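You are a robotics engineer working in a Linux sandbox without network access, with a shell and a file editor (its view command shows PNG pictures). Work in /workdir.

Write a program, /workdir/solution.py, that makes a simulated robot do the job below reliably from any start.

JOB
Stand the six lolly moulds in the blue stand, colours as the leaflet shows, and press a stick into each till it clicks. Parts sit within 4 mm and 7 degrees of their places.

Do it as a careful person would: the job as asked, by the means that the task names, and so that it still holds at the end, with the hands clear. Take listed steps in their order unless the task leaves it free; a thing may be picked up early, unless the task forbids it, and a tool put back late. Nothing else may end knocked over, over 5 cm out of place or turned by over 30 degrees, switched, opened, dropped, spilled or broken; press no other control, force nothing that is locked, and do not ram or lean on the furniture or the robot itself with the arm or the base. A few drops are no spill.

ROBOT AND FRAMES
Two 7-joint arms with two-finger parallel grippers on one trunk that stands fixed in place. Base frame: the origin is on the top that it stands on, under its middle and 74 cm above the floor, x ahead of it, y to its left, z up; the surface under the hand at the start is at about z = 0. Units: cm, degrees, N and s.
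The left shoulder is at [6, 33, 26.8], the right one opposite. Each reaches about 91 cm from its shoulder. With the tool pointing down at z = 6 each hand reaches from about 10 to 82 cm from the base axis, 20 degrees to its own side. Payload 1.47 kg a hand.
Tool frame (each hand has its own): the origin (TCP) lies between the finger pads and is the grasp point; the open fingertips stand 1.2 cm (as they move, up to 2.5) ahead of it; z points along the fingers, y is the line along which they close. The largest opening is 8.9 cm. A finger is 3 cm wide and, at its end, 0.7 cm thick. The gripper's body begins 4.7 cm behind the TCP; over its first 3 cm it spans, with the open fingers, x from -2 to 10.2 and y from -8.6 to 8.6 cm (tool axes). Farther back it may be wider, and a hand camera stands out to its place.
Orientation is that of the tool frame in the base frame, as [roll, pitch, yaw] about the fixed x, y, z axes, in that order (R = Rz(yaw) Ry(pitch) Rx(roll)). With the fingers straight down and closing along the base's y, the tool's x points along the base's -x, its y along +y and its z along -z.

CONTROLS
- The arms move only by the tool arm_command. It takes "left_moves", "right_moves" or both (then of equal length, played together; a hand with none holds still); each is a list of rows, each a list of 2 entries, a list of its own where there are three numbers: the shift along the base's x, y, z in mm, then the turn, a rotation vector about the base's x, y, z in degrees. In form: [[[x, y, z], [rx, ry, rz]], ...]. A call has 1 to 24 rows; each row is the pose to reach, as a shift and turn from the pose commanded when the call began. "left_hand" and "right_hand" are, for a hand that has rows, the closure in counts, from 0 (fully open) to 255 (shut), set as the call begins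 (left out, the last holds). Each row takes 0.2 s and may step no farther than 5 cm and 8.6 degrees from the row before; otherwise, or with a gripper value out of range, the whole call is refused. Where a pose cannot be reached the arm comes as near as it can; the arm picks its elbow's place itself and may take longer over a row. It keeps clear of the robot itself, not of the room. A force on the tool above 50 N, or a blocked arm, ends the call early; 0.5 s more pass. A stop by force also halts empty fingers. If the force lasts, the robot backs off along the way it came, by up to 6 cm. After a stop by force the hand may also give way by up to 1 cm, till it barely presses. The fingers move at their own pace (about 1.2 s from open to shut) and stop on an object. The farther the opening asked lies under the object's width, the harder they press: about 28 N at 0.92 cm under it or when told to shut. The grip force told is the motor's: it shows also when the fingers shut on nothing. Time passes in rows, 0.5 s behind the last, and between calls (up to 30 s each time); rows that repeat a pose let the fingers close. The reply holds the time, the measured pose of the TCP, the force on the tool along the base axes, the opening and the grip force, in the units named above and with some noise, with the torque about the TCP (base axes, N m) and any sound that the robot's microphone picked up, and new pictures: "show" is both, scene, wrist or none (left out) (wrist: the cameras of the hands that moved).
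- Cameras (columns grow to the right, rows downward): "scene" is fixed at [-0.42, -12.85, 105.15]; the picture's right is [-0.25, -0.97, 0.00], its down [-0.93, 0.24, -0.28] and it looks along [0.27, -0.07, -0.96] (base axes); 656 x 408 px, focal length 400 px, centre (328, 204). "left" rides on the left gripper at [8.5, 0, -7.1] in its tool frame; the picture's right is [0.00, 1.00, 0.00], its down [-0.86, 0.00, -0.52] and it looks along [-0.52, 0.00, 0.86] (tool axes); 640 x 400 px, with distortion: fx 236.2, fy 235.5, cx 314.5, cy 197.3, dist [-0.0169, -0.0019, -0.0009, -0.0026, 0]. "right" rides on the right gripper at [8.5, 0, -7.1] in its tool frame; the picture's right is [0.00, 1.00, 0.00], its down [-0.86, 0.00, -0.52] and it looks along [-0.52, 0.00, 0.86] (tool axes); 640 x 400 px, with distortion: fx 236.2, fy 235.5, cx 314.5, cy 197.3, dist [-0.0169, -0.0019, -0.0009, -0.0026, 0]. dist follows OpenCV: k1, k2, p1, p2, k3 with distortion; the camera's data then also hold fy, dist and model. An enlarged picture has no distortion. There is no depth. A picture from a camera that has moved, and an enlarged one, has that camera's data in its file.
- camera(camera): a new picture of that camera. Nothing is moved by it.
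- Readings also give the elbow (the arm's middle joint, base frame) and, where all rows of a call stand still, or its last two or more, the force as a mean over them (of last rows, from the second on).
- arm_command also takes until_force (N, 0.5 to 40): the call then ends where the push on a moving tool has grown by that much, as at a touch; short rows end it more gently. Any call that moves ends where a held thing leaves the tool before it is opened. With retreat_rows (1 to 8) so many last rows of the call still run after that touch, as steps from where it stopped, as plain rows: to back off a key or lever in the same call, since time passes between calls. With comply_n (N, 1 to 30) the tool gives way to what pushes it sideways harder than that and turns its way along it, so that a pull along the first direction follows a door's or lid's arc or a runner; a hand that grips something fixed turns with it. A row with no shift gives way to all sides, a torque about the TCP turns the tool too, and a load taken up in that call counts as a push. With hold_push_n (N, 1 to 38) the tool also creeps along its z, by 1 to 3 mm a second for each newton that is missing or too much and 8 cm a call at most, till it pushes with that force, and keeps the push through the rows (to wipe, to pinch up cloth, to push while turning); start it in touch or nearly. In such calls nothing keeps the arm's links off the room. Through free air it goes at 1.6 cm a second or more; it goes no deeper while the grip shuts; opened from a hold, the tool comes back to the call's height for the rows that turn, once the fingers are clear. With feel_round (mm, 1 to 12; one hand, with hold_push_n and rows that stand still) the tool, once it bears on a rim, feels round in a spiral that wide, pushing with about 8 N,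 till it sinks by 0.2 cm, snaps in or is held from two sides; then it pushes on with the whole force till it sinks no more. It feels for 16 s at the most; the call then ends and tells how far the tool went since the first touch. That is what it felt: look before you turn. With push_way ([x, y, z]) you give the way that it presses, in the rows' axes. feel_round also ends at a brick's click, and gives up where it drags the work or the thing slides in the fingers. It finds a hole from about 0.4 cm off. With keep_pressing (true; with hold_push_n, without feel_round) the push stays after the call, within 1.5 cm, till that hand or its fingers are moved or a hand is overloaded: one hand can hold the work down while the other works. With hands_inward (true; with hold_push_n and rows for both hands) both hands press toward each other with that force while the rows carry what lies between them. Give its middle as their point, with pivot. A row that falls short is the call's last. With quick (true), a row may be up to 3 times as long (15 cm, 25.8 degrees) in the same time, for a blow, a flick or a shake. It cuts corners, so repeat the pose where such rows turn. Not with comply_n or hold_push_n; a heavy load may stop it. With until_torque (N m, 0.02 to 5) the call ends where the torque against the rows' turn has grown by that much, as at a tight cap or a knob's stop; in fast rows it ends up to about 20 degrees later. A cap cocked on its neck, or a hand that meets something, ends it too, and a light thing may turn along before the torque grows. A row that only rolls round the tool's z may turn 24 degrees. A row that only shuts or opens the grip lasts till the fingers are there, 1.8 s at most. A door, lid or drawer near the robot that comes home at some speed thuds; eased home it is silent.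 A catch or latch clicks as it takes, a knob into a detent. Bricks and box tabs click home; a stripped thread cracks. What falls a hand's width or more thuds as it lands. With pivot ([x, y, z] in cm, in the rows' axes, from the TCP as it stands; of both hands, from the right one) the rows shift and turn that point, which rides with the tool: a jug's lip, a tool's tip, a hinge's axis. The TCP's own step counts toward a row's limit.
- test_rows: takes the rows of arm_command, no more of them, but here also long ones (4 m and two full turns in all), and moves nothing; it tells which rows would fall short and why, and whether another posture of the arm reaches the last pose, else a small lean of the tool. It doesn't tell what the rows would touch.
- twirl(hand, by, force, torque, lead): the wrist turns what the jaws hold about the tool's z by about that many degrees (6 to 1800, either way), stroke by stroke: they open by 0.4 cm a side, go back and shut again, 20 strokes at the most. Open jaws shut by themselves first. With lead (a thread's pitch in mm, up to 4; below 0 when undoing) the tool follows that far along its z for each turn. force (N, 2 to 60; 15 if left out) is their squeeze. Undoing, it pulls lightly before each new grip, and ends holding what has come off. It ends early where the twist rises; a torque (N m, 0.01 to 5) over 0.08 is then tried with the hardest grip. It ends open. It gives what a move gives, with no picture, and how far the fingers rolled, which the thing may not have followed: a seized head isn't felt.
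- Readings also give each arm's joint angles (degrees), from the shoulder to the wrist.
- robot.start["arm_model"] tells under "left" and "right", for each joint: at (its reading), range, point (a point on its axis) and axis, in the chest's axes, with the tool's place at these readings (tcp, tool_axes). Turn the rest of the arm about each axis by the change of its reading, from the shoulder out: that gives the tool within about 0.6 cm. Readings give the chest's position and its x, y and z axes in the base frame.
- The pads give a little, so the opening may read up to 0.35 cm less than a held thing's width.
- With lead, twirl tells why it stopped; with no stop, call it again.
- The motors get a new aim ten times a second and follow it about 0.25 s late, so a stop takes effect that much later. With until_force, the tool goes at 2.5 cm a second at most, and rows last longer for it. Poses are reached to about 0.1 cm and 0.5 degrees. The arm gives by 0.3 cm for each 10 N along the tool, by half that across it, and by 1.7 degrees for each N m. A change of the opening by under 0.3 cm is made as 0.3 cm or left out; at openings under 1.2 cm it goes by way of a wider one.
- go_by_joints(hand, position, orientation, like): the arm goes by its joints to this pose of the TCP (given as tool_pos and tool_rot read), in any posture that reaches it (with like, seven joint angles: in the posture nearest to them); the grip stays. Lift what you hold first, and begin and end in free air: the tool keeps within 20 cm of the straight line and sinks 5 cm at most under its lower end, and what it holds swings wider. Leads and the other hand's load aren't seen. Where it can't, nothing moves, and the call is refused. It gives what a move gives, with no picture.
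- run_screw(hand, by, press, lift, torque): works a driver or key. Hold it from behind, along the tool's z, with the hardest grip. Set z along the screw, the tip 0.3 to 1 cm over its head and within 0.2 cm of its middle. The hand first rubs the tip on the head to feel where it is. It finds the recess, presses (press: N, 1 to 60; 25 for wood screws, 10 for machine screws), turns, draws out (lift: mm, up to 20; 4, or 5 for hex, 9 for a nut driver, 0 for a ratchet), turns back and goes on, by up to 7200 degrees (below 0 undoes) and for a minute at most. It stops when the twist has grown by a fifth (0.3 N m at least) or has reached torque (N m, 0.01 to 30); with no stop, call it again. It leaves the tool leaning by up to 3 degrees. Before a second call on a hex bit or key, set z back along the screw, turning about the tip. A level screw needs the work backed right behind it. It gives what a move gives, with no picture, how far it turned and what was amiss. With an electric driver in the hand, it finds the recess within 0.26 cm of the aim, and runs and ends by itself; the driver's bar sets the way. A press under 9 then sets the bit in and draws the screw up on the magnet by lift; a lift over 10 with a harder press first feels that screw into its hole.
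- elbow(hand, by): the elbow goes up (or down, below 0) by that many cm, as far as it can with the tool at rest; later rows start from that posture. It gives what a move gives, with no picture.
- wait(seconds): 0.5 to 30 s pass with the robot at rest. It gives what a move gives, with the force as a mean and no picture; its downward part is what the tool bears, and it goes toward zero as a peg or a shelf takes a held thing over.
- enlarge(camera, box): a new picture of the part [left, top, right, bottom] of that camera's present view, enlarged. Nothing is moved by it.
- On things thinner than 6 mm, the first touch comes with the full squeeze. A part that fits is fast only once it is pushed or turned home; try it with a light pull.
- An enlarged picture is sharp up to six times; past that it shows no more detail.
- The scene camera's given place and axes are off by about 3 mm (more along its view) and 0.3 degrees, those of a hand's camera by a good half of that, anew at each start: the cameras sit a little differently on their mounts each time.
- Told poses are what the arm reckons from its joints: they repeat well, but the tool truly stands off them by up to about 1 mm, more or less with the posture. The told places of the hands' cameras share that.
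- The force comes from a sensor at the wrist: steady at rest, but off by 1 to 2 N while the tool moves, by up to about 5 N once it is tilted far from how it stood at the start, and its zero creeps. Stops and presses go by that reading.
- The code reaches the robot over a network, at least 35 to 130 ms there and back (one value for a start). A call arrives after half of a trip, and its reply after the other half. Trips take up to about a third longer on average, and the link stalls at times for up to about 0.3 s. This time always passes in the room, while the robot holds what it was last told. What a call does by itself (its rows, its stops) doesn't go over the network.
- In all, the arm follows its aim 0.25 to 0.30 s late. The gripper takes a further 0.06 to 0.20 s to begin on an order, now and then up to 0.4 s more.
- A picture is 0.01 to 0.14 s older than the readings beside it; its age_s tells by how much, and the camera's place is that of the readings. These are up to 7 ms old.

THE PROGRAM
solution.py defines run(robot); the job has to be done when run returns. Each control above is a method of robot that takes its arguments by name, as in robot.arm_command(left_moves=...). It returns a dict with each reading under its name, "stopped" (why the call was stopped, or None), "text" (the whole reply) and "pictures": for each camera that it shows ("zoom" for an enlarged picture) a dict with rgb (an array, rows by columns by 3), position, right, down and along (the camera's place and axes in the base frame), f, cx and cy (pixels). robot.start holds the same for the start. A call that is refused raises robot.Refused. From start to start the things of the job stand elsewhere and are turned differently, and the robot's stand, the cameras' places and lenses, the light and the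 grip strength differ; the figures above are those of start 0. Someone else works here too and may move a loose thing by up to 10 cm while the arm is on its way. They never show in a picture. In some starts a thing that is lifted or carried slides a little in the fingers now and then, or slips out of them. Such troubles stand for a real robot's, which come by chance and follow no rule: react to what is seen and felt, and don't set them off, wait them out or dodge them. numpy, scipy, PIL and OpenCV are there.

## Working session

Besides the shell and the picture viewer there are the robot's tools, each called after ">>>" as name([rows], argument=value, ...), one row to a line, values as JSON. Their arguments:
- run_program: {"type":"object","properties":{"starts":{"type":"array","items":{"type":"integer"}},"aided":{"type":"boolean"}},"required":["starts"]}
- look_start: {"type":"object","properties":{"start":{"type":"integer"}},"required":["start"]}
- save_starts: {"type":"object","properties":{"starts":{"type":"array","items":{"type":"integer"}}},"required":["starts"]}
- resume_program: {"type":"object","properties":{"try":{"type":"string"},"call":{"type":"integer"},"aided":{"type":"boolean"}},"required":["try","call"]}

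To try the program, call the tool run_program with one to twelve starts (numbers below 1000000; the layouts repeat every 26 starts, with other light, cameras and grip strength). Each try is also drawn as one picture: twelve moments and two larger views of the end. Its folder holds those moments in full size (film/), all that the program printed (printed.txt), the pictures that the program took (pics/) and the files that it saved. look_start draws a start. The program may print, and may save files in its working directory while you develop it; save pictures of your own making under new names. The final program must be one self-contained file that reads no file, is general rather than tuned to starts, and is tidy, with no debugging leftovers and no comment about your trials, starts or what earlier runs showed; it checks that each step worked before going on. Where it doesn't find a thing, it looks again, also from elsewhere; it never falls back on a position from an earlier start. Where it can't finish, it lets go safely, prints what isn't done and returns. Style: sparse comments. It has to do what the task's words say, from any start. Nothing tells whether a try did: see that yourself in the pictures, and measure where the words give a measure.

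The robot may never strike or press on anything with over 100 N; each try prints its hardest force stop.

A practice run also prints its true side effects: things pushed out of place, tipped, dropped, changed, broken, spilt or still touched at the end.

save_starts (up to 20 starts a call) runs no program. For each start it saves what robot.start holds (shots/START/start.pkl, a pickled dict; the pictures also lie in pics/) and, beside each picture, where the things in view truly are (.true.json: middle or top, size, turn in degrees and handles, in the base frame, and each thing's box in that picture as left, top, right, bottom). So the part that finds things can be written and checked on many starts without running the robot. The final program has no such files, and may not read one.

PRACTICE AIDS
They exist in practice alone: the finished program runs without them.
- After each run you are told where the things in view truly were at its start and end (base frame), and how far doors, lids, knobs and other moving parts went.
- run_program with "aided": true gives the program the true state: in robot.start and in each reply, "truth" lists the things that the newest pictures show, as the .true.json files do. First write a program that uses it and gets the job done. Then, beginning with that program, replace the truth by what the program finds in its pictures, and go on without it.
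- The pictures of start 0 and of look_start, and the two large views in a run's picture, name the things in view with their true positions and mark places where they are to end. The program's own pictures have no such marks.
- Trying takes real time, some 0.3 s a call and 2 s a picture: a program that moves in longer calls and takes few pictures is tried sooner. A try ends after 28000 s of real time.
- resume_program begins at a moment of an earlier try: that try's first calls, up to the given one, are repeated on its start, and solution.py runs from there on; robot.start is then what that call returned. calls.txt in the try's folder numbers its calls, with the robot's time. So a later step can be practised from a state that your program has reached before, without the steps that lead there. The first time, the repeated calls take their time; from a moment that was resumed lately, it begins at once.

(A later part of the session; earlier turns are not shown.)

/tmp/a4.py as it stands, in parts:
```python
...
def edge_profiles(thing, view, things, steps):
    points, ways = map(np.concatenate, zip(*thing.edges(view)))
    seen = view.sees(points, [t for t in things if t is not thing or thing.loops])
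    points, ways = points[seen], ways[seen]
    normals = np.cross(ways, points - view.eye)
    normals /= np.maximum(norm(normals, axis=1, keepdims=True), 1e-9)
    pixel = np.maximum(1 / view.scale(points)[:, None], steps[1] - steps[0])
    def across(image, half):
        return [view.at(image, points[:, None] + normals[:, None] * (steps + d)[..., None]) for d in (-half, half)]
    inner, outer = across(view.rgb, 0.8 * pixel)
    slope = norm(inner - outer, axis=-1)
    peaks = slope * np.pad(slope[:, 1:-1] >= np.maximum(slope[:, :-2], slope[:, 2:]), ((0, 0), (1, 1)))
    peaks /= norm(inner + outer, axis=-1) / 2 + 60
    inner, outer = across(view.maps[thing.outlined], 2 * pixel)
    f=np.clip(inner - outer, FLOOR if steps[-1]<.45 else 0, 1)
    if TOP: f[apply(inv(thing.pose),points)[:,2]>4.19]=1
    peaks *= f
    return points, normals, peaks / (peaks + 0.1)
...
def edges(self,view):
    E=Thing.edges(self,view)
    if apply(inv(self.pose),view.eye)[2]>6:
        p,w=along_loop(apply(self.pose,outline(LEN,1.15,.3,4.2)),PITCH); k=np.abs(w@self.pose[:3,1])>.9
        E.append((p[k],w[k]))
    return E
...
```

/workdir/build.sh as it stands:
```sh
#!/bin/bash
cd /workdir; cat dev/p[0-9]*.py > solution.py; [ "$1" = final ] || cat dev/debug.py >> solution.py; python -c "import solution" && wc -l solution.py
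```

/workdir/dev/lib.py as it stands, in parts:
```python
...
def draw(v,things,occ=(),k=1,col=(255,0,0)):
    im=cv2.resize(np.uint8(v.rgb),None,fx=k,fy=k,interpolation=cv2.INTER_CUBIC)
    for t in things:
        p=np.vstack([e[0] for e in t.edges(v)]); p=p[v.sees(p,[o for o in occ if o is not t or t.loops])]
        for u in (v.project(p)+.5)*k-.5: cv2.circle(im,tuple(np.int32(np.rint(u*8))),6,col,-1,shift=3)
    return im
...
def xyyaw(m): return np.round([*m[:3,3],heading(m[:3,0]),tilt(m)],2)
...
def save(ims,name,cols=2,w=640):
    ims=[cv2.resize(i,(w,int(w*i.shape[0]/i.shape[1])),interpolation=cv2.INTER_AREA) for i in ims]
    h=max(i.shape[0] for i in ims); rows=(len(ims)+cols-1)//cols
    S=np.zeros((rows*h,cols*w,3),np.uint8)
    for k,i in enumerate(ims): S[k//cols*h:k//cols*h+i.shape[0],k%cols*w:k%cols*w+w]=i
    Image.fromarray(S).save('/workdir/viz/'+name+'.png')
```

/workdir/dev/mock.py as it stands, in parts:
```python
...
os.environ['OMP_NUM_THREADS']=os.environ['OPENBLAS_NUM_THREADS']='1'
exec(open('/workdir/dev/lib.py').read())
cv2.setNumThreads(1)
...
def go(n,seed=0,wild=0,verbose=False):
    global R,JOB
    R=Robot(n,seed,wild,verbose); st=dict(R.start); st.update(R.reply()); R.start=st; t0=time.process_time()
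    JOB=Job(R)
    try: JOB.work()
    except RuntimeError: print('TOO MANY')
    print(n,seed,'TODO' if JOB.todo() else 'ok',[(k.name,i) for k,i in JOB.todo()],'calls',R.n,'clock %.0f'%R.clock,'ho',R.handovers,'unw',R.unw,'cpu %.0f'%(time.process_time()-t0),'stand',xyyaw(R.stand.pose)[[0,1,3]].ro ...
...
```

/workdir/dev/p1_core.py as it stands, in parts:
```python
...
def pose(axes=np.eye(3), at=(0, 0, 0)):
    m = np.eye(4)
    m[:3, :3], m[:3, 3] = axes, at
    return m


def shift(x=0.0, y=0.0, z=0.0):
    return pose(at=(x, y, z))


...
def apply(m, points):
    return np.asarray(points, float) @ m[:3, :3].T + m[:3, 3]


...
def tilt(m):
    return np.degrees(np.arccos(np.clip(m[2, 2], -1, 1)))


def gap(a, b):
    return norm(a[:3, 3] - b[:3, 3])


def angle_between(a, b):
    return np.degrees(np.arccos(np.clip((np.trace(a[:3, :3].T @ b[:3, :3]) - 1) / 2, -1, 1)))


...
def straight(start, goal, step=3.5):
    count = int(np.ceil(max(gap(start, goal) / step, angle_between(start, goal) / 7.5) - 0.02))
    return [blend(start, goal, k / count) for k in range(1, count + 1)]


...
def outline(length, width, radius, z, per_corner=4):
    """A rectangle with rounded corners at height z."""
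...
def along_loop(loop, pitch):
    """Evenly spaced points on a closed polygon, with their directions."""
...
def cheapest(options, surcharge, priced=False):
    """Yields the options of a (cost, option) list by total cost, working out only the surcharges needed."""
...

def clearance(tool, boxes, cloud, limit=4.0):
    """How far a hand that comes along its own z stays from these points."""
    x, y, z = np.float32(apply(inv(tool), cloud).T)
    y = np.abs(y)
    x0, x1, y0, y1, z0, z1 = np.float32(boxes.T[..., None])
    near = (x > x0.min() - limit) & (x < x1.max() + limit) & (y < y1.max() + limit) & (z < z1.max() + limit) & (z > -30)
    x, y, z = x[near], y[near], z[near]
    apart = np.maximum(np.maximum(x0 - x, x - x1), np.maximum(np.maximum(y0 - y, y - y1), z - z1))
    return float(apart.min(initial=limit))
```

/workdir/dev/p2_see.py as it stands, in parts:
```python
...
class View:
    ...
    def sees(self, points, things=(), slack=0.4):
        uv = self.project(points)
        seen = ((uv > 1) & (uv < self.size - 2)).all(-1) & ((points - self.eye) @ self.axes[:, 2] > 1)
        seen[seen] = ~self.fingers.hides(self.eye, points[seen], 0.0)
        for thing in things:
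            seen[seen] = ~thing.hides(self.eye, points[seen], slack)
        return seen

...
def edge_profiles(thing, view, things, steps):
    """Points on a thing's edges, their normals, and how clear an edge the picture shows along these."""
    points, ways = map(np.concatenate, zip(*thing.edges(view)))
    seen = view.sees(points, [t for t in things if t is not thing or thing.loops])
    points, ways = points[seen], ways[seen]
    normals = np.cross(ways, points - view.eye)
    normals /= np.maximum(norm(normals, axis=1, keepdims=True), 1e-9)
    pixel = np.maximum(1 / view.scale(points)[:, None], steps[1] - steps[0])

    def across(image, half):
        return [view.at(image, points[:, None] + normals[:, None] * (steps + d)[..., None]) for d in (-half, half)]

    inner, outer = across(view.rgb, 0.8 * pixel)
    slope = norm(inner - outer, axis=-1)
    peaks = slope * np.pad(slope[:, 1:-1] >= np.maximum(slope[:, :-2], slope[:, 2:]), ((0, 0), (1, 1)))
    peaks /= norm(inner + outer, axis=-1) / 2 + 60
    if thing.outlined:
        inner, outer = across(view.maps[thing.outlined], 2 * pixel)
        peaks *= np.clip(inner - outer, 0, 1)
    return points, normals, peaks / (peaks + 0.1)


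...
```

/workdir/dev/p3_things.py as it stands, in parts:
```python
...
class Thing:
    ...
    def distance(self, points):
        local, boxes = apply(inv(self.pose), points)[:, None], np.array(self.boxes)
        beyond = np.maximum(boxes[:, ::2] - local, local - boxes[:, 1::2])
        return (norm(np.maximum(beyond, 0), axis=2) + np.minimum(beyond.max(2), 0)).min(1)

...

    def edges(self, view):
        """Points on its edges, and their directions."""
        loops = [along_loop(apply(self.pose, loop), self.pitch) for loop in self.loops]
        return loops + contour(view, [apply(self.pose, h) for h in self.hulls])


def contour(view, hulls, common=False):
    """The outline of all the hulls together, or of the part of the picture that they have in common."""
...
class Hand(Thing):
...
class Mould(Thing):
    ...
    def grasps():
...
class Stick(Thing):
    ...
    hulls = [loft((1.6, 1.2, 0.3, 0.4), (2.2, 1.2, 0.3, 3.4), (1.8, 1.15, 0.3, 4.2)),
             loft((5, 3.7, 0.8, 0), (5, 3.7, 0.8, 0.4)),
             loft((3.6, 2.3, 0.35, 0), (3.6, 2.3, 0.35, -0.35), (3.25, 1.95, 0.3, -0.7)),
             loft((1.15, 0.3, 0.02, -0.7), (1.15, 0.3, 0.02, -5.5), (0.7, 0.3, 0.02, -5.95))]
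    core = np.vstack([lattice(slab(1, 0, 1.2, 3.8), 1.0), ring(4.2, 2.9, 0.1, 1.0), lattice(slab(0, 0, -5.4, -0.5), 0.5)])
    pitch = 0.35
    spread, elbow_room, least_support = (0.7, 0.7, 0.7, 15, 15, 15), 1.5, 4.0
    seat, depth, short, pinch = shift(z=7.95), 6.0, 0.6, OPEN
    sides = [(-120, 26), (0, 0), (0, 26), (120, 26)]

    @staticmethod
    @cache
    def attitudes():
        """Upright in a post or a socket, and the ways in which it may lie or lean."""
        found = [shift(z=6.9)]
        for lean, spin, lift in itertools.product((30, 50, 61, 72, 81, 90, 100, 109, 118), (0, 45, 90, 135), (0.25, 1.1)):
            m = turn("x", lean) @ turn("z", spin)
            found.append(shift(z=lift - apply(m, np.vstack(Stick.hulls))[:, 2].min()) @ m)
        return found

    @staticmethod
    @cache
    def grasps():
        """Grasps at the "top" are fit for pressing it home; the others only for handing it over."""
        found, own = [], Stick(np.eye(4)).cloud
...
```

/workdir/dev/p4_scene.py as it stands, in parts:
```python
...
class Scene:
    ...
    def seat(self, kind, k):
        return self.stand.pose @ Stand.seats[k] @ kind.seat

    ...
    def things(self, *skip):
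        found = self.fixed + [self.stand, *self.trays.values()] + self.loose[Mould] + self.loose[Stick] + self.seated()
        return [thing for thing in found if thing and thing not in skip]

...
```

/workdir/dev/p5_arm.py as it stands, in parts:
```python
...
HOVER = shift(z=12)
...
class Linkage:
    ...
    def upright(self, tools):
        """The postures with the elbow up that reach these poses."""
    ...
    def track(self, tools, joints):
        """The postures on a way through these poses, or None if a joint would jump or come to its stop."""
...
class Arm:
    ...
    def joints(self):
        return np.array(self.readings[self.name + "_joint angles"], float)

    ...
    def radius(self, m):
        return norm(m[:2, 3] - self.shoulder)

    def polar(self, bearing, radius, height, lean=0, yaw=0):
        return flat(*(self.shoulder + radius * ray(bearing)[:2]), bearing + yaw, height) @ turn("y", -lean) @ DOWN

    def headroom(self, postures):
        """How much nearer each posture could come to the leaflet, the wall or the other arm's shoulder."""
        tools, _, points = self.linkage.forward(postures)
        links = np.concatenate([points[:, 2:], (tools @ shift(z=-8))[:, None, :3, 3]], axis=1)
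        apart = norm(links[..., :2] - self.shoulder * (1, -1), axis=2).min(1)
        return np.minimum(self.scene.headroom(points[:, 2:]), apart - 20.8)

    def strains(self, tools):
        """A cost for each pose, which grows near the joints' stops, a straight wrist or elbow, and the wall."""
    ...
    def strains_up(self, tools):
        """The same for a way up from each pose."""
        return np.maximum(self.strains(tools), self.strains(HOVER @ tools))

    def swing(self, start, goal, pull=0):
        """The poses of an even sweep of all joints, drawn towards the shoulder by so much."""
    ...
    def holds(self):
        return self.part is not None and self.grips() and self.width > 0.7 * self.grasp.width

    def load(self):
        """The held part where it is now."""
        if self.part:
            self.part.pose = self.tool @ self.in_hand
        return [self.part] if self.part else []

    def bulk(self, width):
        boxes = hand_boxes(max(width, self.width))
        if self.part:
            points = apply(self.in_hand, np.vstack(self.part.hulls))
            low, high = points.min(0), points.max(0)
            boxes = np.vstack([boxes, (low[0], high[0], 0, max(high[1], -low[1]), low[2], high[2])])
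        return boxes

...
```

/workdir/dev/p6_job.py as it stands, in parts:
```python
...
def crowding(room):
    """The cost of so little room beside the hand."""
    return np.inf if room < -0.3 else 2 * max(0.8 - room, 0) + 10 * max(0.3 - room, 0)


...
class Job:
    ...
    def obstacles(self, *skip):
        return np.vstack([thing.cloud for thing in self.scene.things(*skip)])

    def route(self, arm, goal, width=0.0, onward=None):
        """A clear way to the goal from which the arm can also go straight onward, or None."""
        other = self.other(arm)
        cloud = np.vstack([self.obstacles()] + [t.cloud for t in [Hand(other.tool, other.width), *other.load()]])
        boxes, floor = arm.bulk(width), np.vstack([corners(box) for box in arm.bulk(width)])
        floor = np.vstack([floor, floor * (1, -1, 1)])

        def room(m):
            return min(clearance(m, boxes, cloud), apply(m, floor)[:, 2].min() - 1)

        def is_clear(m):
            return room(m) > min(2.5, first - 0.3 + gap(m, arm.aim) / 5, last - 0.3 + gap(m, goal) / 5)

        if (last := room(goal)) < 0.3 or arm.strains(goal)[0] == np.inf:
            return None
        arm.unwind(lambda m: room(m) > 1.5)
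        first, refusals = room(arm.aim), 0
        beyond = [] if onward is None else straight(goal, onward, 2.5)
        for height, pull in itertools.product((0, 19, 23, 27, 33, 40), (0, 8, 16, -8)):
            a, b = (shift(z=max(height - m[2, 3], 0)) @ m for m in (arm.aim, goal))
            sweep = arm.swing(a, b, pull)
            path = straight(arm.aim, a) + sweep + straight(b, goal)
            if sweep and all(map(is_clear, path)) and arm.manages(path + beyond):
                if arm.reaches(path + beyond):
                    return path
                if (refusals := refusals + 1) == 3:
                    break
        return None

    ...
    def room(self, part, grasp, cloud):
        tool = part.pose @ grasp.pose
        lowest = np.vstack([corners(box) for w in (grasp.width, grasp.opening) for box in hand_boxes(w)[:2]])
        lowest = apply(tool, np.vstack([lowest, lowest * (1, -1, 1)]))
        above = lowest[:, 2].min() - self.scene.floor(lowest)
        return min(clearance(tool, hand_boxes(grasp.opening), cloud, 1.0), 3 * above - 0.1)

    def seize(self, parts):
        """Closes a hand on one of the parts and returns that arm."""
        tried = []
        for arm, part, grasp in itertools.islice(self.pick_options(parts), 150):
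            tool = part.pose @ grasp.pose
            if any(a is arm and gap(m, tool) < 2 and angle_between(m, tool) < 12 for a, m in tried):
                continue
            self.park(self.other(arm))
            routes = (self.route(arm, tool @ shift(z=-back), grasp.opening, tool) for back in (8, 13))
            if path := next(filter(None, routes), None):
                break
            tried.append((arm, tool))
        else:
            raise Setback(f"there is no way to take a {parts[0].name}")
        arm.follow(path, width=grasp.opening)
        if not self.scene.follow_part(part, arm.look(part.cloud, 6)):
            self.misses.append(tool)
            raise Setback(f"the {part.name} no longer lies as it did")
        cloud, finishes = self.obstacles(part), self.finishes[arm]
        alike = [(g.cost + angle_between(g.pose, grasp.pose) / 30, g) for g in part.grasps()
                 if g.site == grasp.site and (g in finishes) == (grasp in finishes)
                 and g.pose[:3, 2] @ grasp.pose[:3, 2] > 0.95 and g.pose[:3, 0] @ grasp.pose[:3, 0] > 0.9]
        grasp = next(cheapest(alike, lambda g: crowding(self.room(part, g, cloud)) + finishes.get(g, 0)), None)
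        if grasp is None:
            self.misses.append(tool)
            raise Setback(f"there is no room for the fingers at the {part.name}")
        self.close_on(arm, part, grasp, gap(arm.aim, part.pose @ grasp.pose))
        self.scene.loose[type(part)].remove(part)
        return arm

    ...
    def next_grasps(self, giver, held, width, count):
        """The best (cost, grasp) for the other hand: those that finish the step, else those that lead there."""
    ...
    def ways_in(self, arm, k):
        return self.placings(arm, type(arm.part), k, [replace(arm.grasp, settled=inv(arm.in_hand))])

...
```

```bash
cd /workdir && python3 - <<'E'
def edit(p,*pairs):
    s=open(p).read()
    for a,b in pairs:
        assert s.count(a)==1,(p,a)
        s=s.replace(a,b)
    open(p,'w').write(s)
edit('dev/p2_see.py',
("""    points, ways = map(np.concatenate, zip(*thing.edges(view)))
    seen = view.sees(points, [t for t in things if t is not thing or thing.loops])
    points, ways = points[seen], ways[seen]
""","""    contours = thing.contours(view)
    points, ways = map(np.concatenate, zip(*contours, *thing.creases(view)))
    seen = view.sees(points, [t for t in things if t is not thing or thing.loops])
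    on_contour = seen[:sum(len(p) for p, _ in contours)].sum()
    points, ways = points[seen], ways[seen]
"""),
("        peaks *= np.clip(inner - outer, 0, 1)\n","        peaks[:on_contour] *= np.clip(inner - outer, 0, 1)[:on_contour]\n"))
edit('dev/p3_things.py',
('''    def edges(self, view):
        """Points on its edges, and their directions."""
        loops = [along_loop(apply(self.pose, loop), self.pitch) for loop in self.loops]
        return loops + contour(view, [apply(self.pose, h) for h in self.hulls])
''','''    def contours(self, view):
        """Points on its outline, and their directions."""
        return contour(view, [apply(self.pose, h) for h in self.hulls])

    def creases(self, view):
        return [along_loop(apply(self.pose, loop), self.pitch) for loop in self.loops]
'''),
("""    def edges(self, view):
        return super().edges(view) + contour(""","""    def contours(self, view):
        return super().contours(view) + contour("""),
("""    sides = [(-120, 26), (0, 0), (0, 26), (120, 26)]

""","""    sides = [(-120, 26), (0, 0), (0, 26), (120, 26)]

    def creases(self, view):
        \"\"\"The ends of the handle's top, which show how far off a stick is that the camera's own hand holds.\"\"\"
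        points, ways = along_loop(outline(1.8, 1.15, 0.3, 4.2), 0.12)
        ends = (np.abs(ways[:, 1]) > 0.9) & (6 < apply(inv(self.pose), view.eye)[2] < 14)
        return [(apply(self.pose, points[ends]), ways[ends] @ self.pose[:3, :3].T)]

"""))
edit('dev/lib.py',("for e in t.edges(v)]","for e in t.contours(v)+t.creases(v)]"))
E
python3 - <<'E'
exec(open('/tmp/a4.py').read().split("FLOOR=0\n")[0])
E
cat > /tmp/d2.py <<'E'
import sys
src=open('/workdir/dev/mock.py').read().split("if __name__")[0]; exec(src)
_aim=Job.aim_at
def aim(s,arm,k):
    try: return _aim(s,arm,k)
    except Setback as e:
        if 'no way' not in str(e): raise
        print('FAIL',arm.name,k,'joints',arm.joints.round(),xyyaw(arm.tool),'in_hand',Rotation.from_matrix(arm.in_hand[:3,:3]).as_rotvec(degrees=True).round(),'seat r',s.arms[1].radius(s.scene.seat(Stick,k)).round(1))
        print(' finishes',{a.name:np.round(sorted(f.values())[:6],1) for a,f in s.finishes.items()})
        other=s.other(arm); print(' other',other.parked,xyyaw(other.tool))
        for c,g,tool in s.ways_in(arm,k):
            goal=HOVER@tool
            print(' way',round(c,2),xyyaw(tool),arm.linkage.upright(goal[None]).round(),arm.linkage.upright(tool[None]).round())
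            cloud=s.obstacles(); print('  room',clearance(goal,arm.bulk(0),cloud))
            for h in (0,23,27,40):
                a, b = (shift(z=max(h - m[2, 3], 0)) @ m for m in (arm.aim, goal))
                sw=arm.swing(a,b,0); path=straight(arm.aim,a)+sw+straight(b,goal)
                tr=arm.linkage.track(path,arm.joints); tr2=arm.linkage.track(path+straight(goal,tool,2.5),arm.joints)
                print('  h',h,len(sw),'minroom',min([clearance(m,arm.bulk(0),cloud) for m in path]).__round__(2),None if tr is None else (tr[-1].round(),arm.headroom(tr).min().round(1)),None if tr2 is None else (tr2[-1].round(),arm.headroom(tr2).min().round(1)))
        raise SystemExit
Job.aim_at=aim
go(int(sys.argv[1]),int(sys.argv[2]),1)
E
(python3 /tmp/d2.py 8 1; python3 /tmp/d2.py 17 1; python3 /tmp/d2.py 2 1) > /tmp/m0.txt 2>&1 & (python3 /tmp/d2.py 4 1;  python3 /tmp/d2.py 12 1) > /tmp/m2.txt 2>&1; wait; cat /tmp/m0.txt /tmp/m2.txt; tail -8 /tmp/m1.txt
```

```text
now 46 mean [-0.07  0.    0.08 -0.18  0.59] std [0.05 0.04 0.08 0.46 0.06] max [0.28 0.09 0.34 1.16]
    x: -0.04 -0.04 -0.01 -0.11 -0.11 -0.10 -0.11 -0.09 -0.03 -0.06 -0.08 -0.08
FAIL right 4 joints [ -8.  -8.  29. 154.  81.  66. -40.] [ 31.32  -4.18  14.85   6.41 118.7 ] in_hand [-115. -115.   22.] seat r 12.7
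 finishes {'left': array([], dtype=float64), 'right': array([0.8, 0.8, 0.9, 0.9, 1.8, 1.8])}
 other True [ 25.92  42.3   39.    25.   180.  ]
 way 2.92 [ 19.   -30.69  12.58  -2.63 157.9 ] [[  5. -52.   0. 153.   3. 101.   7.]] [[  5. -46.   0. 170.   3.  78.   6.]]
  room 1.8982346057891846
  h 0 13 minroom -0.06 (array([-21., -55.,  18., 152.,  11., 104., -10.]), np.float64(8.6)) (array([-19., -50.,  25., 169.,  18.,  81.,  -9.]), np.float64(8.6))
  h 23 12 minroom 0.58 (array([-20., -55.,  17., 152.,  11., 103.,  -9.]), np.float64(8.6)) (array([-18., -50.,  24., 169.,  17.,  81.,  -9.]), np.float64(8.6))
  h 27 12 minroom 1.82 (array([-18., -54.,  16., 152.,  10., 103.,  -8.]), np.float64(8.6)) (array([-16., -49.,  23., 169.,  17.,  81.,  -8.]), np.float64(8.6))
  h 40 12 minroom 1.77 (array([-12., -53.,  12., 152.,   8., 102.,  -4.]), np.float64(8.6)) (array([-11., -48.,  16., 170.,  13.,  80.,  -4.]), np.float64(8.6))
FAIL right 3 joints [ 29.  -5.   0. 148.  68.  54. -13.] [ 31.67  -2.37  13.69  -0.   130.98] in_hand [ 115. -115.  -22.] seat r 15.0
 finishes {'left': array([], dtype=float64), 'right': array([0.7, 0.7, 0.8, 0.8, 1. , 1. ])}
 other True [ 25.95  42.29  39.    25.   180.  ]
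 way 2.72 [ 19.68 -25.96  12.76  60.62 157.97] [[ 40. -49.   0. 151.  -8.  98. -20.]] [[ 39. -42.   0. 168.  -8.  75. -18.]]
  room 2.210222005844116
  h 0 17 minroom 1.88 (array([ 30., -49.,   7., 151.,  -4.,  98., -27.]), np.float64(17.2)) (array([ 30., -43.,   9., 168.,  -3.,  74., -23.]), np.float64(17.2))
  h 23 17 minroom 1.16 (array([ 32., -49.,   6., 151.,  -5.,  98., -25.]), np.float64(17.2)) (array([ 32., -42.,   7., 168.,  -4.,  75., -22.]), np.float64(17.2))
  h 27 17 minroom 1.9 (array([ 33., -49.,   5., 151.,  -5.,  98., -25.]), np.float64(17.2)) (array([ 33., -42.,   6., 168.,  -5.,  75., -21.]), np.float64(17.2))
  h 40 17 minroom 2.21 (array([ 39., -49.,   0., 151.,  -7.,  98., -21.]), np.float64(17.2)) (array([ 39., -42.,  -0., 168.,  -8.,  75., -18.]), np.float64(17.2))
FAIL right 2 joints [  30.  -17.    0.  163.   81.   55. -112.] [ 25.51  -3.55  14.28  62.73 123.02] in_hand [179.   0. -19.] seat r 36.5
 finishes {'left': array([0.2, 0.2, 0.2, 0.2, 0.2, 0.2]), 'right': array([0.2, 0.2, 0.2, 0.2, 0.2, 0.2])}
 other False [ 26.46  10.84  16.63 -62.72 123.03]
 way 2.2 [ 38.43 -15.67  12.23  45.72 167.93] [[ 30. -11.   0. 124.  -3.  78. -15.]] [[ 30.  -2.   0. 136.  -4.  57. -13.]]
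  room 2.953144073486328
  h 0 16 minroom 2.08 (array([ 18., -11.,  11., 124.,  -1.,  78., -16.]), np.float64(21.4)) (array([ 18.,  -2.,  12., 136.,  -3.,  57., -14.]), np.float64(16.8))
  h 23 15 minroom 2.24 (array([ 12., -11.,  17., 124.,  -0.,  78., -17.]), np.float64(22.8)) (array([ 12.,  -2.,  18., 136.,  -3.,  57., -14.]), np.float64(16.8))
  h 27 15 minroom 2.95 (array([ 12., -11.,  17., 124.,  -0.,  78., -17.]), np.float64(22.8)) (array([ 11.,  -2.,  18., 136.,  -3.,  57., -14.]), np.float64(16.8))
  h 40 14 minroom 2.95 (array([ 15., -11.,  14., 124.,  -1.,  78., -17.]), np.float64(22.8)) (array([ 15.,  -2.,  15., 136.,  -3.,  57., -14.]), np.float64(16.8))
 way 3.51 [  38.05  -16.06   12.23 -134.3   168.07] [[ 26. -30.   0. 146.   5.  53. 157.]] [[ 27. -18.   0. 158.   8.  29. 154.]]
  room 4.0
  h 0 40 minroom 1.72 (array([-14., -37.,  34., 144.,  30.,  60., 137.]), np.float64(22.9)) (array([-14., -23.,  43., 156.,  35.,  34., 135.]), np.float64(22.6))
  h 23 40 minroom 3.04 (array([-23., -41.,  41., 144.,  36.,  64., 132.]), np.float64(22.9)) (array([-25., -28.,  55., 155.,  45.,  38., 128.]), np.float64(22.6))
  h 27 40 minroom 4.0 (array([-26., -43.,  43., 143.,  39.,  65., 130.]), np.float64(22.9)) (array([-29., -30.,  58., 155.,  48.,  41., 125.]), np.float64(22.6))
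  h 40 40 minroom 4.0 (array([-29., -44.,  45., 143.,  41.,  67., 128.]), np.float64(22.9)) (array([-32., -32.,  61., 154.,  51.,  42., 123.]), np.float64(22.6))
FAIL right 4 joints [  15.   -6.   11.  147.   68.   57. -104.] [ 32.65  -3.29  14.62  68.46 129.66] in_hand [179.  -0. -19.] seat r 15.7
 finishes {'left': array([], dtype=float64), 'right': array([0.5, 0.5, 0.6, 0.6, 1.2, 1.2])}
 other True [ 25.95  42.3   39.    25.   180.  ]
 way 4.16 [ 20.1  -26.    12.3   96.55 167.98] [[ 42. -64.   0. 159. -10.  93. -54.]] [[ 41. -63.   0. 178. -10.  72. -52.]]
  room 1.8058104515075684
  h 0 13 minroom -0.45 (array([ 13., -69.,  19., 159.,   6.,  92., -77.]), np.float64(13.7)) (array([ 19., -68.,  27., 178.,  14.,  73., -73.]), np.float64(13.7))
  h 23 12 minroom 0.61 (array([ 13., -69.,  19., 159.,   6.,  92., -77.]), np.float64(13.7)) (array([ 19., -68.,  27., 178.,  14.,  73., -73.]), np.float64(13.7))
  h 27 12 minroom 1.8 (array([ 14., -69.,  18., 159.,   5.,  92., -76.]), np.float64(13.7)) (array([ 19., -67.,  26., 178.,  14.,  73., -72.]), np.float64(13.7))
  h 40 12 minroom 1.81 (array([ 18., -67.,  16., 159.,   3.,  91., -73.]), np.float64(13.7)) (array([ 22., -66.,  22., 178.,  10.,  72., -69.]), np.float64(13.7))
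FAIL right 3 joints [ 32.  -3.   0. 146.  77.  38. -33.] [ 38.44  -2.36  13.51  -0.   135.01] in_hand [-115. -115.   22.] seat r 15.2
 finishes {'left': array([], dtype=float64), 'right': array([0.6, 0.6, 0.6, 0.6, 1.1, 1.1])}
 other True [ 25.94  42.29  39.    25.   180.  ]
 way 3.14 [ 20.88 -28.86  13.17  79.06 158.04] [[ 39. -55.   0. 154. -14.  98. -40.]] [[ 37. -51.   0. 172. -15.  76. -36.]]
  room 2.0324535369873047
  h 0 20 minroom -0.27 (array([ 28., -56.,   8., 154., -10.,  96., -47.]), np.float64(16.5)) (array([ 29., -51.,   9., 172.,  -9.,  75., -42.]), np.float64(16.5))
  h 23 19 minroom 0.33 (array([ 31., -56.,   6., 154., -11.,  97., -45.]), np.float64(16.5)) (array([ 31., -51.,   7., 172., -10.,  75., -40.]), np.float64(16.5))
  h 27 19 minroom 2.03 (array([ 32., -56.,   5., 154., -11.,  97., -44.]), np.float64(16.5)) (array([ 33., -51.,   5., 172., -12.,  75., -39.]), np.float64(16.5))
  h 40 19 minroom 2.03 (array([ 39., -55.,   0., 154., -14.,  98., -40.]), np.float64(16.5)) (array([ 39., -51.,  -1., 172., -16.,  76., -35.]), np.float64(16.5))
     #629 Setback the stick has left the hand
25 1 ok [] calls 441 clock 779 ho 8 unw 15 cpu 31 stand [ 29. -28. -90.] 
     #241 stick lands [ 20.87 -43.  ] 
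     #242 Setback the stick has left the hand 
     #298 stick lands [ 51.43 -75.62] 
     #299 Setback the stick has left the hand 
     #354 short right [ 21.7  -43.88   3.54 -46.64 176.  ] [-35. -32.  -1. 181.   0.  35.  11.] 
     #400 hit StickTray by right -0.5
```

```bash
cd /workdir && python3 - <<'E'
def edit(p,*pairs):
    s=open(p).read()
    for a,b in pairs:
        assert s.count(a)==1,(p,a)
        s=s.replace(a,b)
    open(p,'w').write(s)
edit('dev/p6_job.py',
("""        def is_clear(m):
            return room(m) > min(2.5, first - 0.3 + gap(m, arm.aim) / 5, last - 0.3 + gap(m, goal) / 5)
""","""        def is_clear(m):
            return room(m) > min(margin, first - 0.3 + gap(m, arm.aim) / 5, last - 0.3 + gap(m, goal) / 5)
"""),
("        for height, pull in itertools.product((0, 19, 23, 27, 33, 40), (0, 8, 16, -8)):","        for margin, height, pull in itertools.product((2.5, 1.1), (0, 19, 23, 27, 33, 40), (0, 8, 16, -8)):"))
E
cat > /tmp/d3.py <<'E'
import sys
src=open('/workdir/dev/mock.py').read().split("if __name__")[0]; exec(src)
_p=Job.park
def park(s,arm):
    _p(s,arm)
    if not arm.parked:
        print('PARKFAIL',arm.name,arm.joints.round(),xyyaw(arm.tool),arm.headroom(arm.joints[None]),arm.linkage.upright(arm.tool[None]).round())
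        o=s.other(arm); cloud=np.vstack([s.obstacles()]+[t.cloud for t in [Hand(o.tool,o.width),*o.load()]])
        for b in (25,0,-15,-35):
            goal=arm.polar(b,22,39); print(' goal',b,arm.strains(goal),clearance(goal,arm.bulk(0),cloud))
            if arm.strains(goal)[0]==np.inf: continue
            for h in (0,27,40):
                a, g = (shift(z=max(h - m[2, 3], 0)) @ m for m in (arm.aim, goal))
                sw=arm.swing(a,g,0); path=straight(arm.aim,a)+sw+straight(g,goal)
                tr=arm.linkage.track(path,arm.joints)
                print('  h',h,len(sw),'room',np.round([clearance(m,arm.bulk(0),cloud) for m in path[:8]],1),None if tr is None else (tr[-1].round(),arm.headroom(tr).round(1)[:12]))
        raise SystemExit
Job.park=park
go(int(sys.argv[1]),int(sys.argv[2]),1)
E
python3 /tmp/d3.py 2 1 > /tmp/m0.txt 2>&1 & timeout 400 python3 dev/mock.py "[17,4,12]" 1 > /tmp/m2.txt 2>&1; wait; cat /tmp/m0.txt /tmp/m2.txt
```

```text
PARKFAIL left [  26.  -27.  -15.  165.   60.   63. -106.] [ 26.46  10.84  16.63 -62.72 123.03] [3.31] [[  10.  -26.    0.  165.   64.   68. -109.]]
 goal 25 [inf] -2.2916293144226074
 goal 0 [inf] -0.29986655712127686
 goal -15 [0.] 4.0
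  h 0 19 room [-1.4 -2.6 -2.3 -1.8 -1.5 -2.3 -2.4 -1.5] (array([ -1., -49.,   8., 128.,   6., 100., -10.]), array([3.3, 3.3, 3.1, 2.9, 2.7, 2.5, 2.4, 2.3, 2.3, 2.4, 2.7, 3.1]))
  h 27 17 room [-1.2 -2.1 -2.  -1.8 -1.5 -1.  -1.7 -0.8] (array([ -4., -49.,  10., 128.,   7., 100., -11.]), array([3.3, 3.2, 3.1, 2.9, 2.9, 2.8, 2.8, 2.8, 2.9, 3.1, 3.3, 3.7]))
  h 40 16 room [-1.2 -1.1 -2.1 -2.  -1.8 -1.7 -1.6 -1.5] (array([ -3., -49.,   9., 128.,   7., 100., -11.]), array([3.3, 3.2, 3.1, 2.9, 2.7, 2.5, 2.3, 2.1, 2.2, 2.3, 2.5, 2.8]))
 goal -35 [0.] 4.0
  h 0 16 room [-1.4 -0.6 -0.7 -1.5 -0.1  0.8  1.5  2.7] (array([  9., -50.,  13., 128.,  10., 101., -15.]), array([3.3, 3.3, 3.3, 3.4, 3.6, 3.8, 4.3, 4.9, 5.8, 6.9, 8.1, 9.3]))
  h 27 15 room [-1.2 -2.1 -2.  -1.9 -1.6 -0.7 -0.4  1. ] (array([  6., -50.,  14., 128.,  11., 101., -17.]), array([3.3, 3.2, 3.1, 2.9, 2.9, 3.1, 3.4, 3.8, 4.3, 5.1, 6. , 7.1]))
  h 40 14 room [-1.2 -1.1 -2.1 -2.  -1.8 -1.7 -1.6 -1.5] (array([  6., -50.,  14., 128.,  11., 101., -17.]), array([3.3, 3.2, 3.1, 2.9, 2.7, 2.5, 2.3, 2.1, 2.3, 2.7, 3.2, 3.9]))
17 1 ok [] calls 417 clock 728 ho 5 unw 17 cpu 26 stand [ 27. -27. -29.] 
     #326 stick lands [ 49.06 -52.92] 
     #327 Setback the stick has left the hand
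4 1 ok [] calls 573 clock 989 ho 10 unw 24 cpu 36 stand [ 24. -26. -83.] 
     #322 stick lands [34.96  1.62] 
     #323 Setback the stick has left the hand 
     #359 stick lands [29.52 -3.86] 
     #360 Setback the stick has left the hand 
     #472 stick lands [24.36  6.95] 
     #473 Setback the stick has left the hand
12 1 ok [] calls 351 clock 631 ho 5 unw 10 cpu 21 stand [ 29. -27. -11.]
```

```bash
cd /workdir && cat > dev/ed.py <<'E'
def edit(p,*pairs):
    p='/workdir/dev/'+p; s=open(p).read()
    for a,b in pairs:
        assert s.count(a)==1,(p,s.count(a),a)
        s=s.replace(a,b)
    open(p,'w').write(s)
E
python3 - <<'E'
exec(open('dev/ed.py').read())
edit('p1_core.py',
('''def clearance(tool, boxes, cloud, limit=4.0):
    """How far a hand that comes along its own z stays from these points."""
''','''def clearance(tool, boxes, cloud, limit=4.0, arriving=True):
    """How far a hand stays from these points, as it arrives along its own z or else just where it stands."""
'''),
('''    near = (x > x0.min() - limit) & (x < x1.max() + limit) & (y < y1.max() + limit) & (z < z1.max() + limit) & (z > -30)
    x, y, z = x[near], y[near], z[near]
    apart = np.maximum(np.maximum(x0 - x, x - x1), np.maximum(np.maximum(y0 - y, y - y1), z - z1))
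''','''    near = (x > x0.min() - limit) & (x < x1.max() + limit) & (y < y1.max() + limit) & (z < z1.max() + limit)
    x, y, z = x[near], y[near], z[near]
    apart = np.maximum.reduce([x0 - x, x - x1, y0 - y, y - y1, z0 - 8 * arriving - z, z - z1])
'''))
edit('p6_job.py',
("return min(clearance(m, boxes, cloud), apply(m, floor)","return min(clearance(m, boxes, cloud, arriving=False), apply(m, floor)"),
("""        alike = [(g.cost + angle_between(g.pose, grasp.pose) / 30, g) for g in part.grasps()
                 if g.site == grasp.site and (g in finishes) == (grasp in finishes)
                 and g.pose[:3, 2] @ grasp.pose[:3, 2] > 0.95 and g.pose[:3, 0] @ grasp.pose[:3, 0] > 0.9]
        grasp = next(cheapest(alike, lambda g: crowding(self.room(part, g, cloud)) + finishes.get(g, 0)), None)
""","""        alike = [g for g in part.grasps() if g.site == grasp.site and (g in finishes) == (grasp in finishes)
                 and g.pose[:3, 2] @ grasp.pose[:3, 2] > 0.95 and g.pose[:3, 0] @ grasp.pose[:3, 0] > 0.9]
        costs = [g.cost + finishes.get(g, 0) + angle_between(g.pose, grasp.pose) / 30 for g in alike]
        costs += arm.strains([part.pose @ g.pose for g in alike])
        grasp = next(cheapest(zip(costs, alike), lambda g: crowding(self.room(part, g, cloud))), None)
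"""))
E
./build.sh; (timeout 300 python3 dev/mock.py "[25]" 0 v > /tmp/m0.txt 2>&1; timeout 300 python3 dev/mock.py "[2]" 1 >> /tmp/m0.txt 2>&1) & timeout 400 python3 dev/mock.py "[11,9,1]" 1 > /tmp/m2.txt 2>&1; wait; cat /tmp/m0.txt /tmp/m2.txt
```

```text
1739 solution.py
#61 closed right mould top [ 30.11  -2.83   7.56 -46.77 179.91] [-39. -31.  92. 142.  45.  46.  65.]
#78 closed right mould top [ 40.04  -2.23   7.49  -2.99 179.73] [ 49.  12.  -7. 130.   2.  38.  44.]
#95 closed right mould top [ 40.87  -9.02   7.4   90.53 179.91] [ 63.   7. -28. 138.   6.  36. -60.]
#112 closed right mould top [ 20.49   5.76   7.03  16.85 179.83] [ 23.   8.  46. 140. -10.  35.  60.]
#130 closed right mould top [ 40.83   5.97   7.48  90.29 179.91] [ 28.  23.  21. 115. -12.  43. -34.]
#146 closed right mould top [ 20.11  -9.66   6.98  45.38 179.88] [ 20. -27.  45. 166.  32.  38.  -9.]
#165 closed right stick blade [ 24.76 -63.08   4.91 -38.19 176.06] [-47.   1. -10. 149.  -1.  34. -19.]
#175 closed left stick top [ 32.62   3.37  14.55  -0.   124.36] [  5.  -5.  19. 149.  75.  60. -21.]
#199 closed right stick flange [ 23.29 -50.62   4.   -27.87 165.59] [-24. -10. -20. 162. -11.  42.  -6.]
#209 closed left stick blade [ 37.3    2.22  12.8   -8.71 131.29] [ 44.  -3. -12. 148.  84.  40. -53.]
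#222 closed right stick top [ 32.58  -3.36  14.44  57.02 117.62] [  44.   -4.  -22.  152.   81.   61. -119.]
#244 closed right stick blade [ 31.43 -44.72   4.85 -42.4  175.96] [-15. -12. -11. 164.  -4.  32.  21.]
#254 closed left stick flange [ 40.93   1.82  13.03  10.73 135.01] [ 18.   2.  12. 141.  76.  39. -18.]
#266 closed right stick top [ 31.92  -2.35  13.56   0.   130.98] [ 37.  -4.  -8. 148.  67.  53. -13.]
#287 closed right stick flange [ 34.69 -59.35   4.46 -80.38 176.28] [ -7.   9. -35. 143.  13.  34.  27.]
#298 closed left stick top [ 31.93   1.89  12.82  -0.   124.36] [  1.  -2.  27. 149.  79.  57. -23.]
#323 closed right stick flange [ 35.96 -64.38   3.82  39.75 168.44] [-18.  15. -25. 135. -10.  33. -73.]
#333 closed left stick top [ 32.32  16.17  13.24   3.91 117.95] [ 51.  -8. -55. 155.  58.  69. -25.]
#357 hit StickTray by right -0.5
#357 hit StickTray by right -0.7
#359 closed right stick blade [ 43.95 -55.83   5.18 -36.47 168.72] [-13.  20. -19. 123.   8.  50.  -0.]
#369 closed left stick top [ 33.77  11.2   13.85   7.44 118.7 ] [ 19.  -4. -14. 152.  68.  69. -19.]
25 0 ok [] calls 387 clock 695 ho 8 unw 11 cpu 29 stand [ 38. -29. -87.] 
     #357 hit StickTray by right -0.5
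2 1 ok [] calls 390 clock 655 ho 4 unw 3 cpu 24 stand [ 36. -24.  46.] 
     #205 stick lands [ 46.35 -57.96] 
     #206 Setback the stick has left the hand
11 1 TODO [('stick', 5)] calls 503 clock 818 ho 5 unw 9 cpu 30 stand [  38.  -26. -174.] 
     #185 stick lands [ 43.34 -41.87] 
     #186 Setback the stick has left the hand 
     #359 stick lands [ 31.57 -35.43] 
     #360 Setback the stick has left the hand 
     #416 Setback there is no way to take a stick
9 1 ok [] calls 413 clock 724 ho 6 unw 15 cpu 27 stand [ 35. -30. -93.] 
     #289 stick lands [ 34.42 -57.16] 
     #290 Setback the stick has left the hand 
     #314 stick lands [ 21.39 -40.33] 
     #315 Setback the stick has left the hand
1 1 ok [] calls 414 clock 741 ho 8 unw 13 cpu 28 stand [  29.  -29. -164.] 
     #278 stick lands [ 15.2  -45.65] 
     #279 Setback the stick has left the hand
```

```bash
cd /workdir && python3 -c "
import numpy as np
l=[1.,2.]; l+=np.array([1,2]); print(l)"; cat > /tmp/d4.py <<'E'
import sys
src=open('/workdir/dev/mock.py').read().split("if __name__")[0]; exec(src)
_c=Job.close_on
def co(s,arm,part,g,back):
    if R.n>350 and arm.name=='right':
        tool=part.pose@g.pose; print(R.n,'room',s.room(part,g,s.obstacles(part)),g.site,g.opening,g.cost,'back',back,xyyaw(part.pose))
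        t=R.trays[Stick]; print('tray err',gap(t.pose,s.scene.trays[Stick].pose),'part in tray',xyyaw(inv(t.pose)@part.pose))
        for b in (back,6,4,2,0):
            h=Hand(tool@shift(z=-b),g.opening); d=t.distance(h.cloud); print(b,d.min(),apply(inv(h.pose),h.cloud[d.argmin()]))
    _c(s,arm,part,g,back)
Job.close_on=co
go(25)
E
python3 /tmp/d4.py
```

```text
[2. 4.]
356 room -0.2037489414215088 blade 2.8499999999999996 0.9933974596215559 back 7.99997263846102 [  39.98  -53.01    2.18 -126.21  108.79]
tray err 0.0 part in tray [  3.53  -4.2    2.33 143.65 108.81]
7.99997263846102 4.892424270193106 [-0.8   2.12  2.48]
6 2.909543052945875 [-0.8   2.12  2.48]
4 0.9582671689531839 [-0.8   2.12  2.48]
2 -0.4924978913371545 [-1.6   2.12  2.48]
0 -0.8300637111365416 [-1.6   2.12  2.48]
25 0 ok [] calls 387 clock 695 ho 8 unw 11 cpu 29 stand [ 38. -29. -87.] 
     #357 hit StickTray by right -0.5
```

```bash
cd /workdir && cat > /tmp/d4.py <<'E'
import sys
src=open('/workdir/dev/mock.py').read().split("if __name__")[0]; exec(src)
_c=Job.seize
def seize(s,parts):
    if R.n>int(sys.argv[3]):
        part=parts[0]; cloud=s.obstacles(part); print(len(parts),xyyaw(part.pose),'axis',part.pose[:3,2],'x',part.pose[:3,0])
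        G=[g for g in part.grasps() if part.pose[2,:3]@g.pose[:3,2]<-0.76]
        for key in sorted({(g.site,g.width) for g in G}):
            H=[(s.room(part,g,cloud),g) for g in G if (g.site,g.width)==key]; H.sort(key=lambda h:-h[0]+h[1].cost*.05)
            print(key,len(H),[(round(r,2),round(g.cost,1),round(180-tilt(part.pose@g.pose)),[round(float(a.strains_up((part.pose@g.pose)[None])[0]),1) for a in s.arms],len(s.next_grasps(s.arms[1],g.settled,g.width,1))) for r,g in H[:3]])
        im=np.full((700,700,3),255,np.uint8)
        for t in [*s.scene.things()]:
            for p in t.cloud[np.argsort(t.cloud[:,2])]:
                u=np.int32(350+(p-part.middle)[[1,0]]*(-25,-25)); cv2.circle(im,tuple(map(int,u)),3,(0,150,0) if t is part else (int(min(p[2]*20,255)),50,100),-1)
        save([im],'a',1,700)
        raise SystemExit
    return _c(s,parts)
Job.seize=seize
go(int(sys.argv[1]),int(sys.argv[2]),int(sys.argv[2])>0)
E
python3 /tmp/d4.py 25 0 345 > /tmp/m0.txt 2>&1 && cp viz/a.png viz/b.png; python3 /tmp/d4.py 11 1 400 >> /tmp/m0.txt 2>&1; sed 's/np.float64//g' /tmp/m0.txt; python3 -c "
from PIL import Image
a,b=Image.open('viz/b.png'),Image.open('viz/a.png'); c=Image.new('RGB',(1400,700)); c.paste(a,(0,0)); c.paste(b,(700,0)); c.resize((1000,500)).save('viz/a.png')"
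```

```text
1 [  39.98  -53.01    2.18 -126.21  108.79] axis [-0.77  0.55 -0.32] x [-0.59 -0.81  0.02]
('blade', 1.15) 164 [(-0.2, 1.0, 26, [inf, inf], 1), (-0.2, 1.0, 26, [inf, 0.0], 1), (-0.2, (1.0), 11, [inf, inf], 1)]
('flange', 5.0) 212 [(-0.36, (0.5), 11, [inf, inf], 1), (-0.36, (0.5), 11, [inf, 0.0], 1), (-0.36, (1.0), 4, [inf, inf], 1)]
('handle', 2.2) 200 [((-0.38), (0.8), 4, [inf, inf], 1), ((-0.38), (0.8), 4, [inf, 0.5], 1), ((-0.38), (1.2), 4, [inf, inf], 1)]
1 [ 31.57 -35.43   1.91 -58.66 109.  ] axis [-0.81 -0.49 -0.33] x [ 0.52 -0.85  0.  ]
('blade', 1.15) 164 [(-1.11, (1.2), 34, [inf, inf], 1), (-1.11, (1.2), 34, [inf, inf], 1), (-1.11, (1.6), 34, [inf, inf], 1)]
('flange', 5.0) 212 [(0.18, (1.6), 19, [inf, inf], 1), (0.18, (1.6), 19, [inf, inf], 1), (0.03, (1.4), 19, [inf, inf], 1)]
('handle', 2.2) 200 [((0.39), (0.8), 4, [inf, inf], 1), ((0.39), (1.2), 4, [inf, inf], 1), ((0.31), (0.8), 19, [inf, inf], 1)]
```

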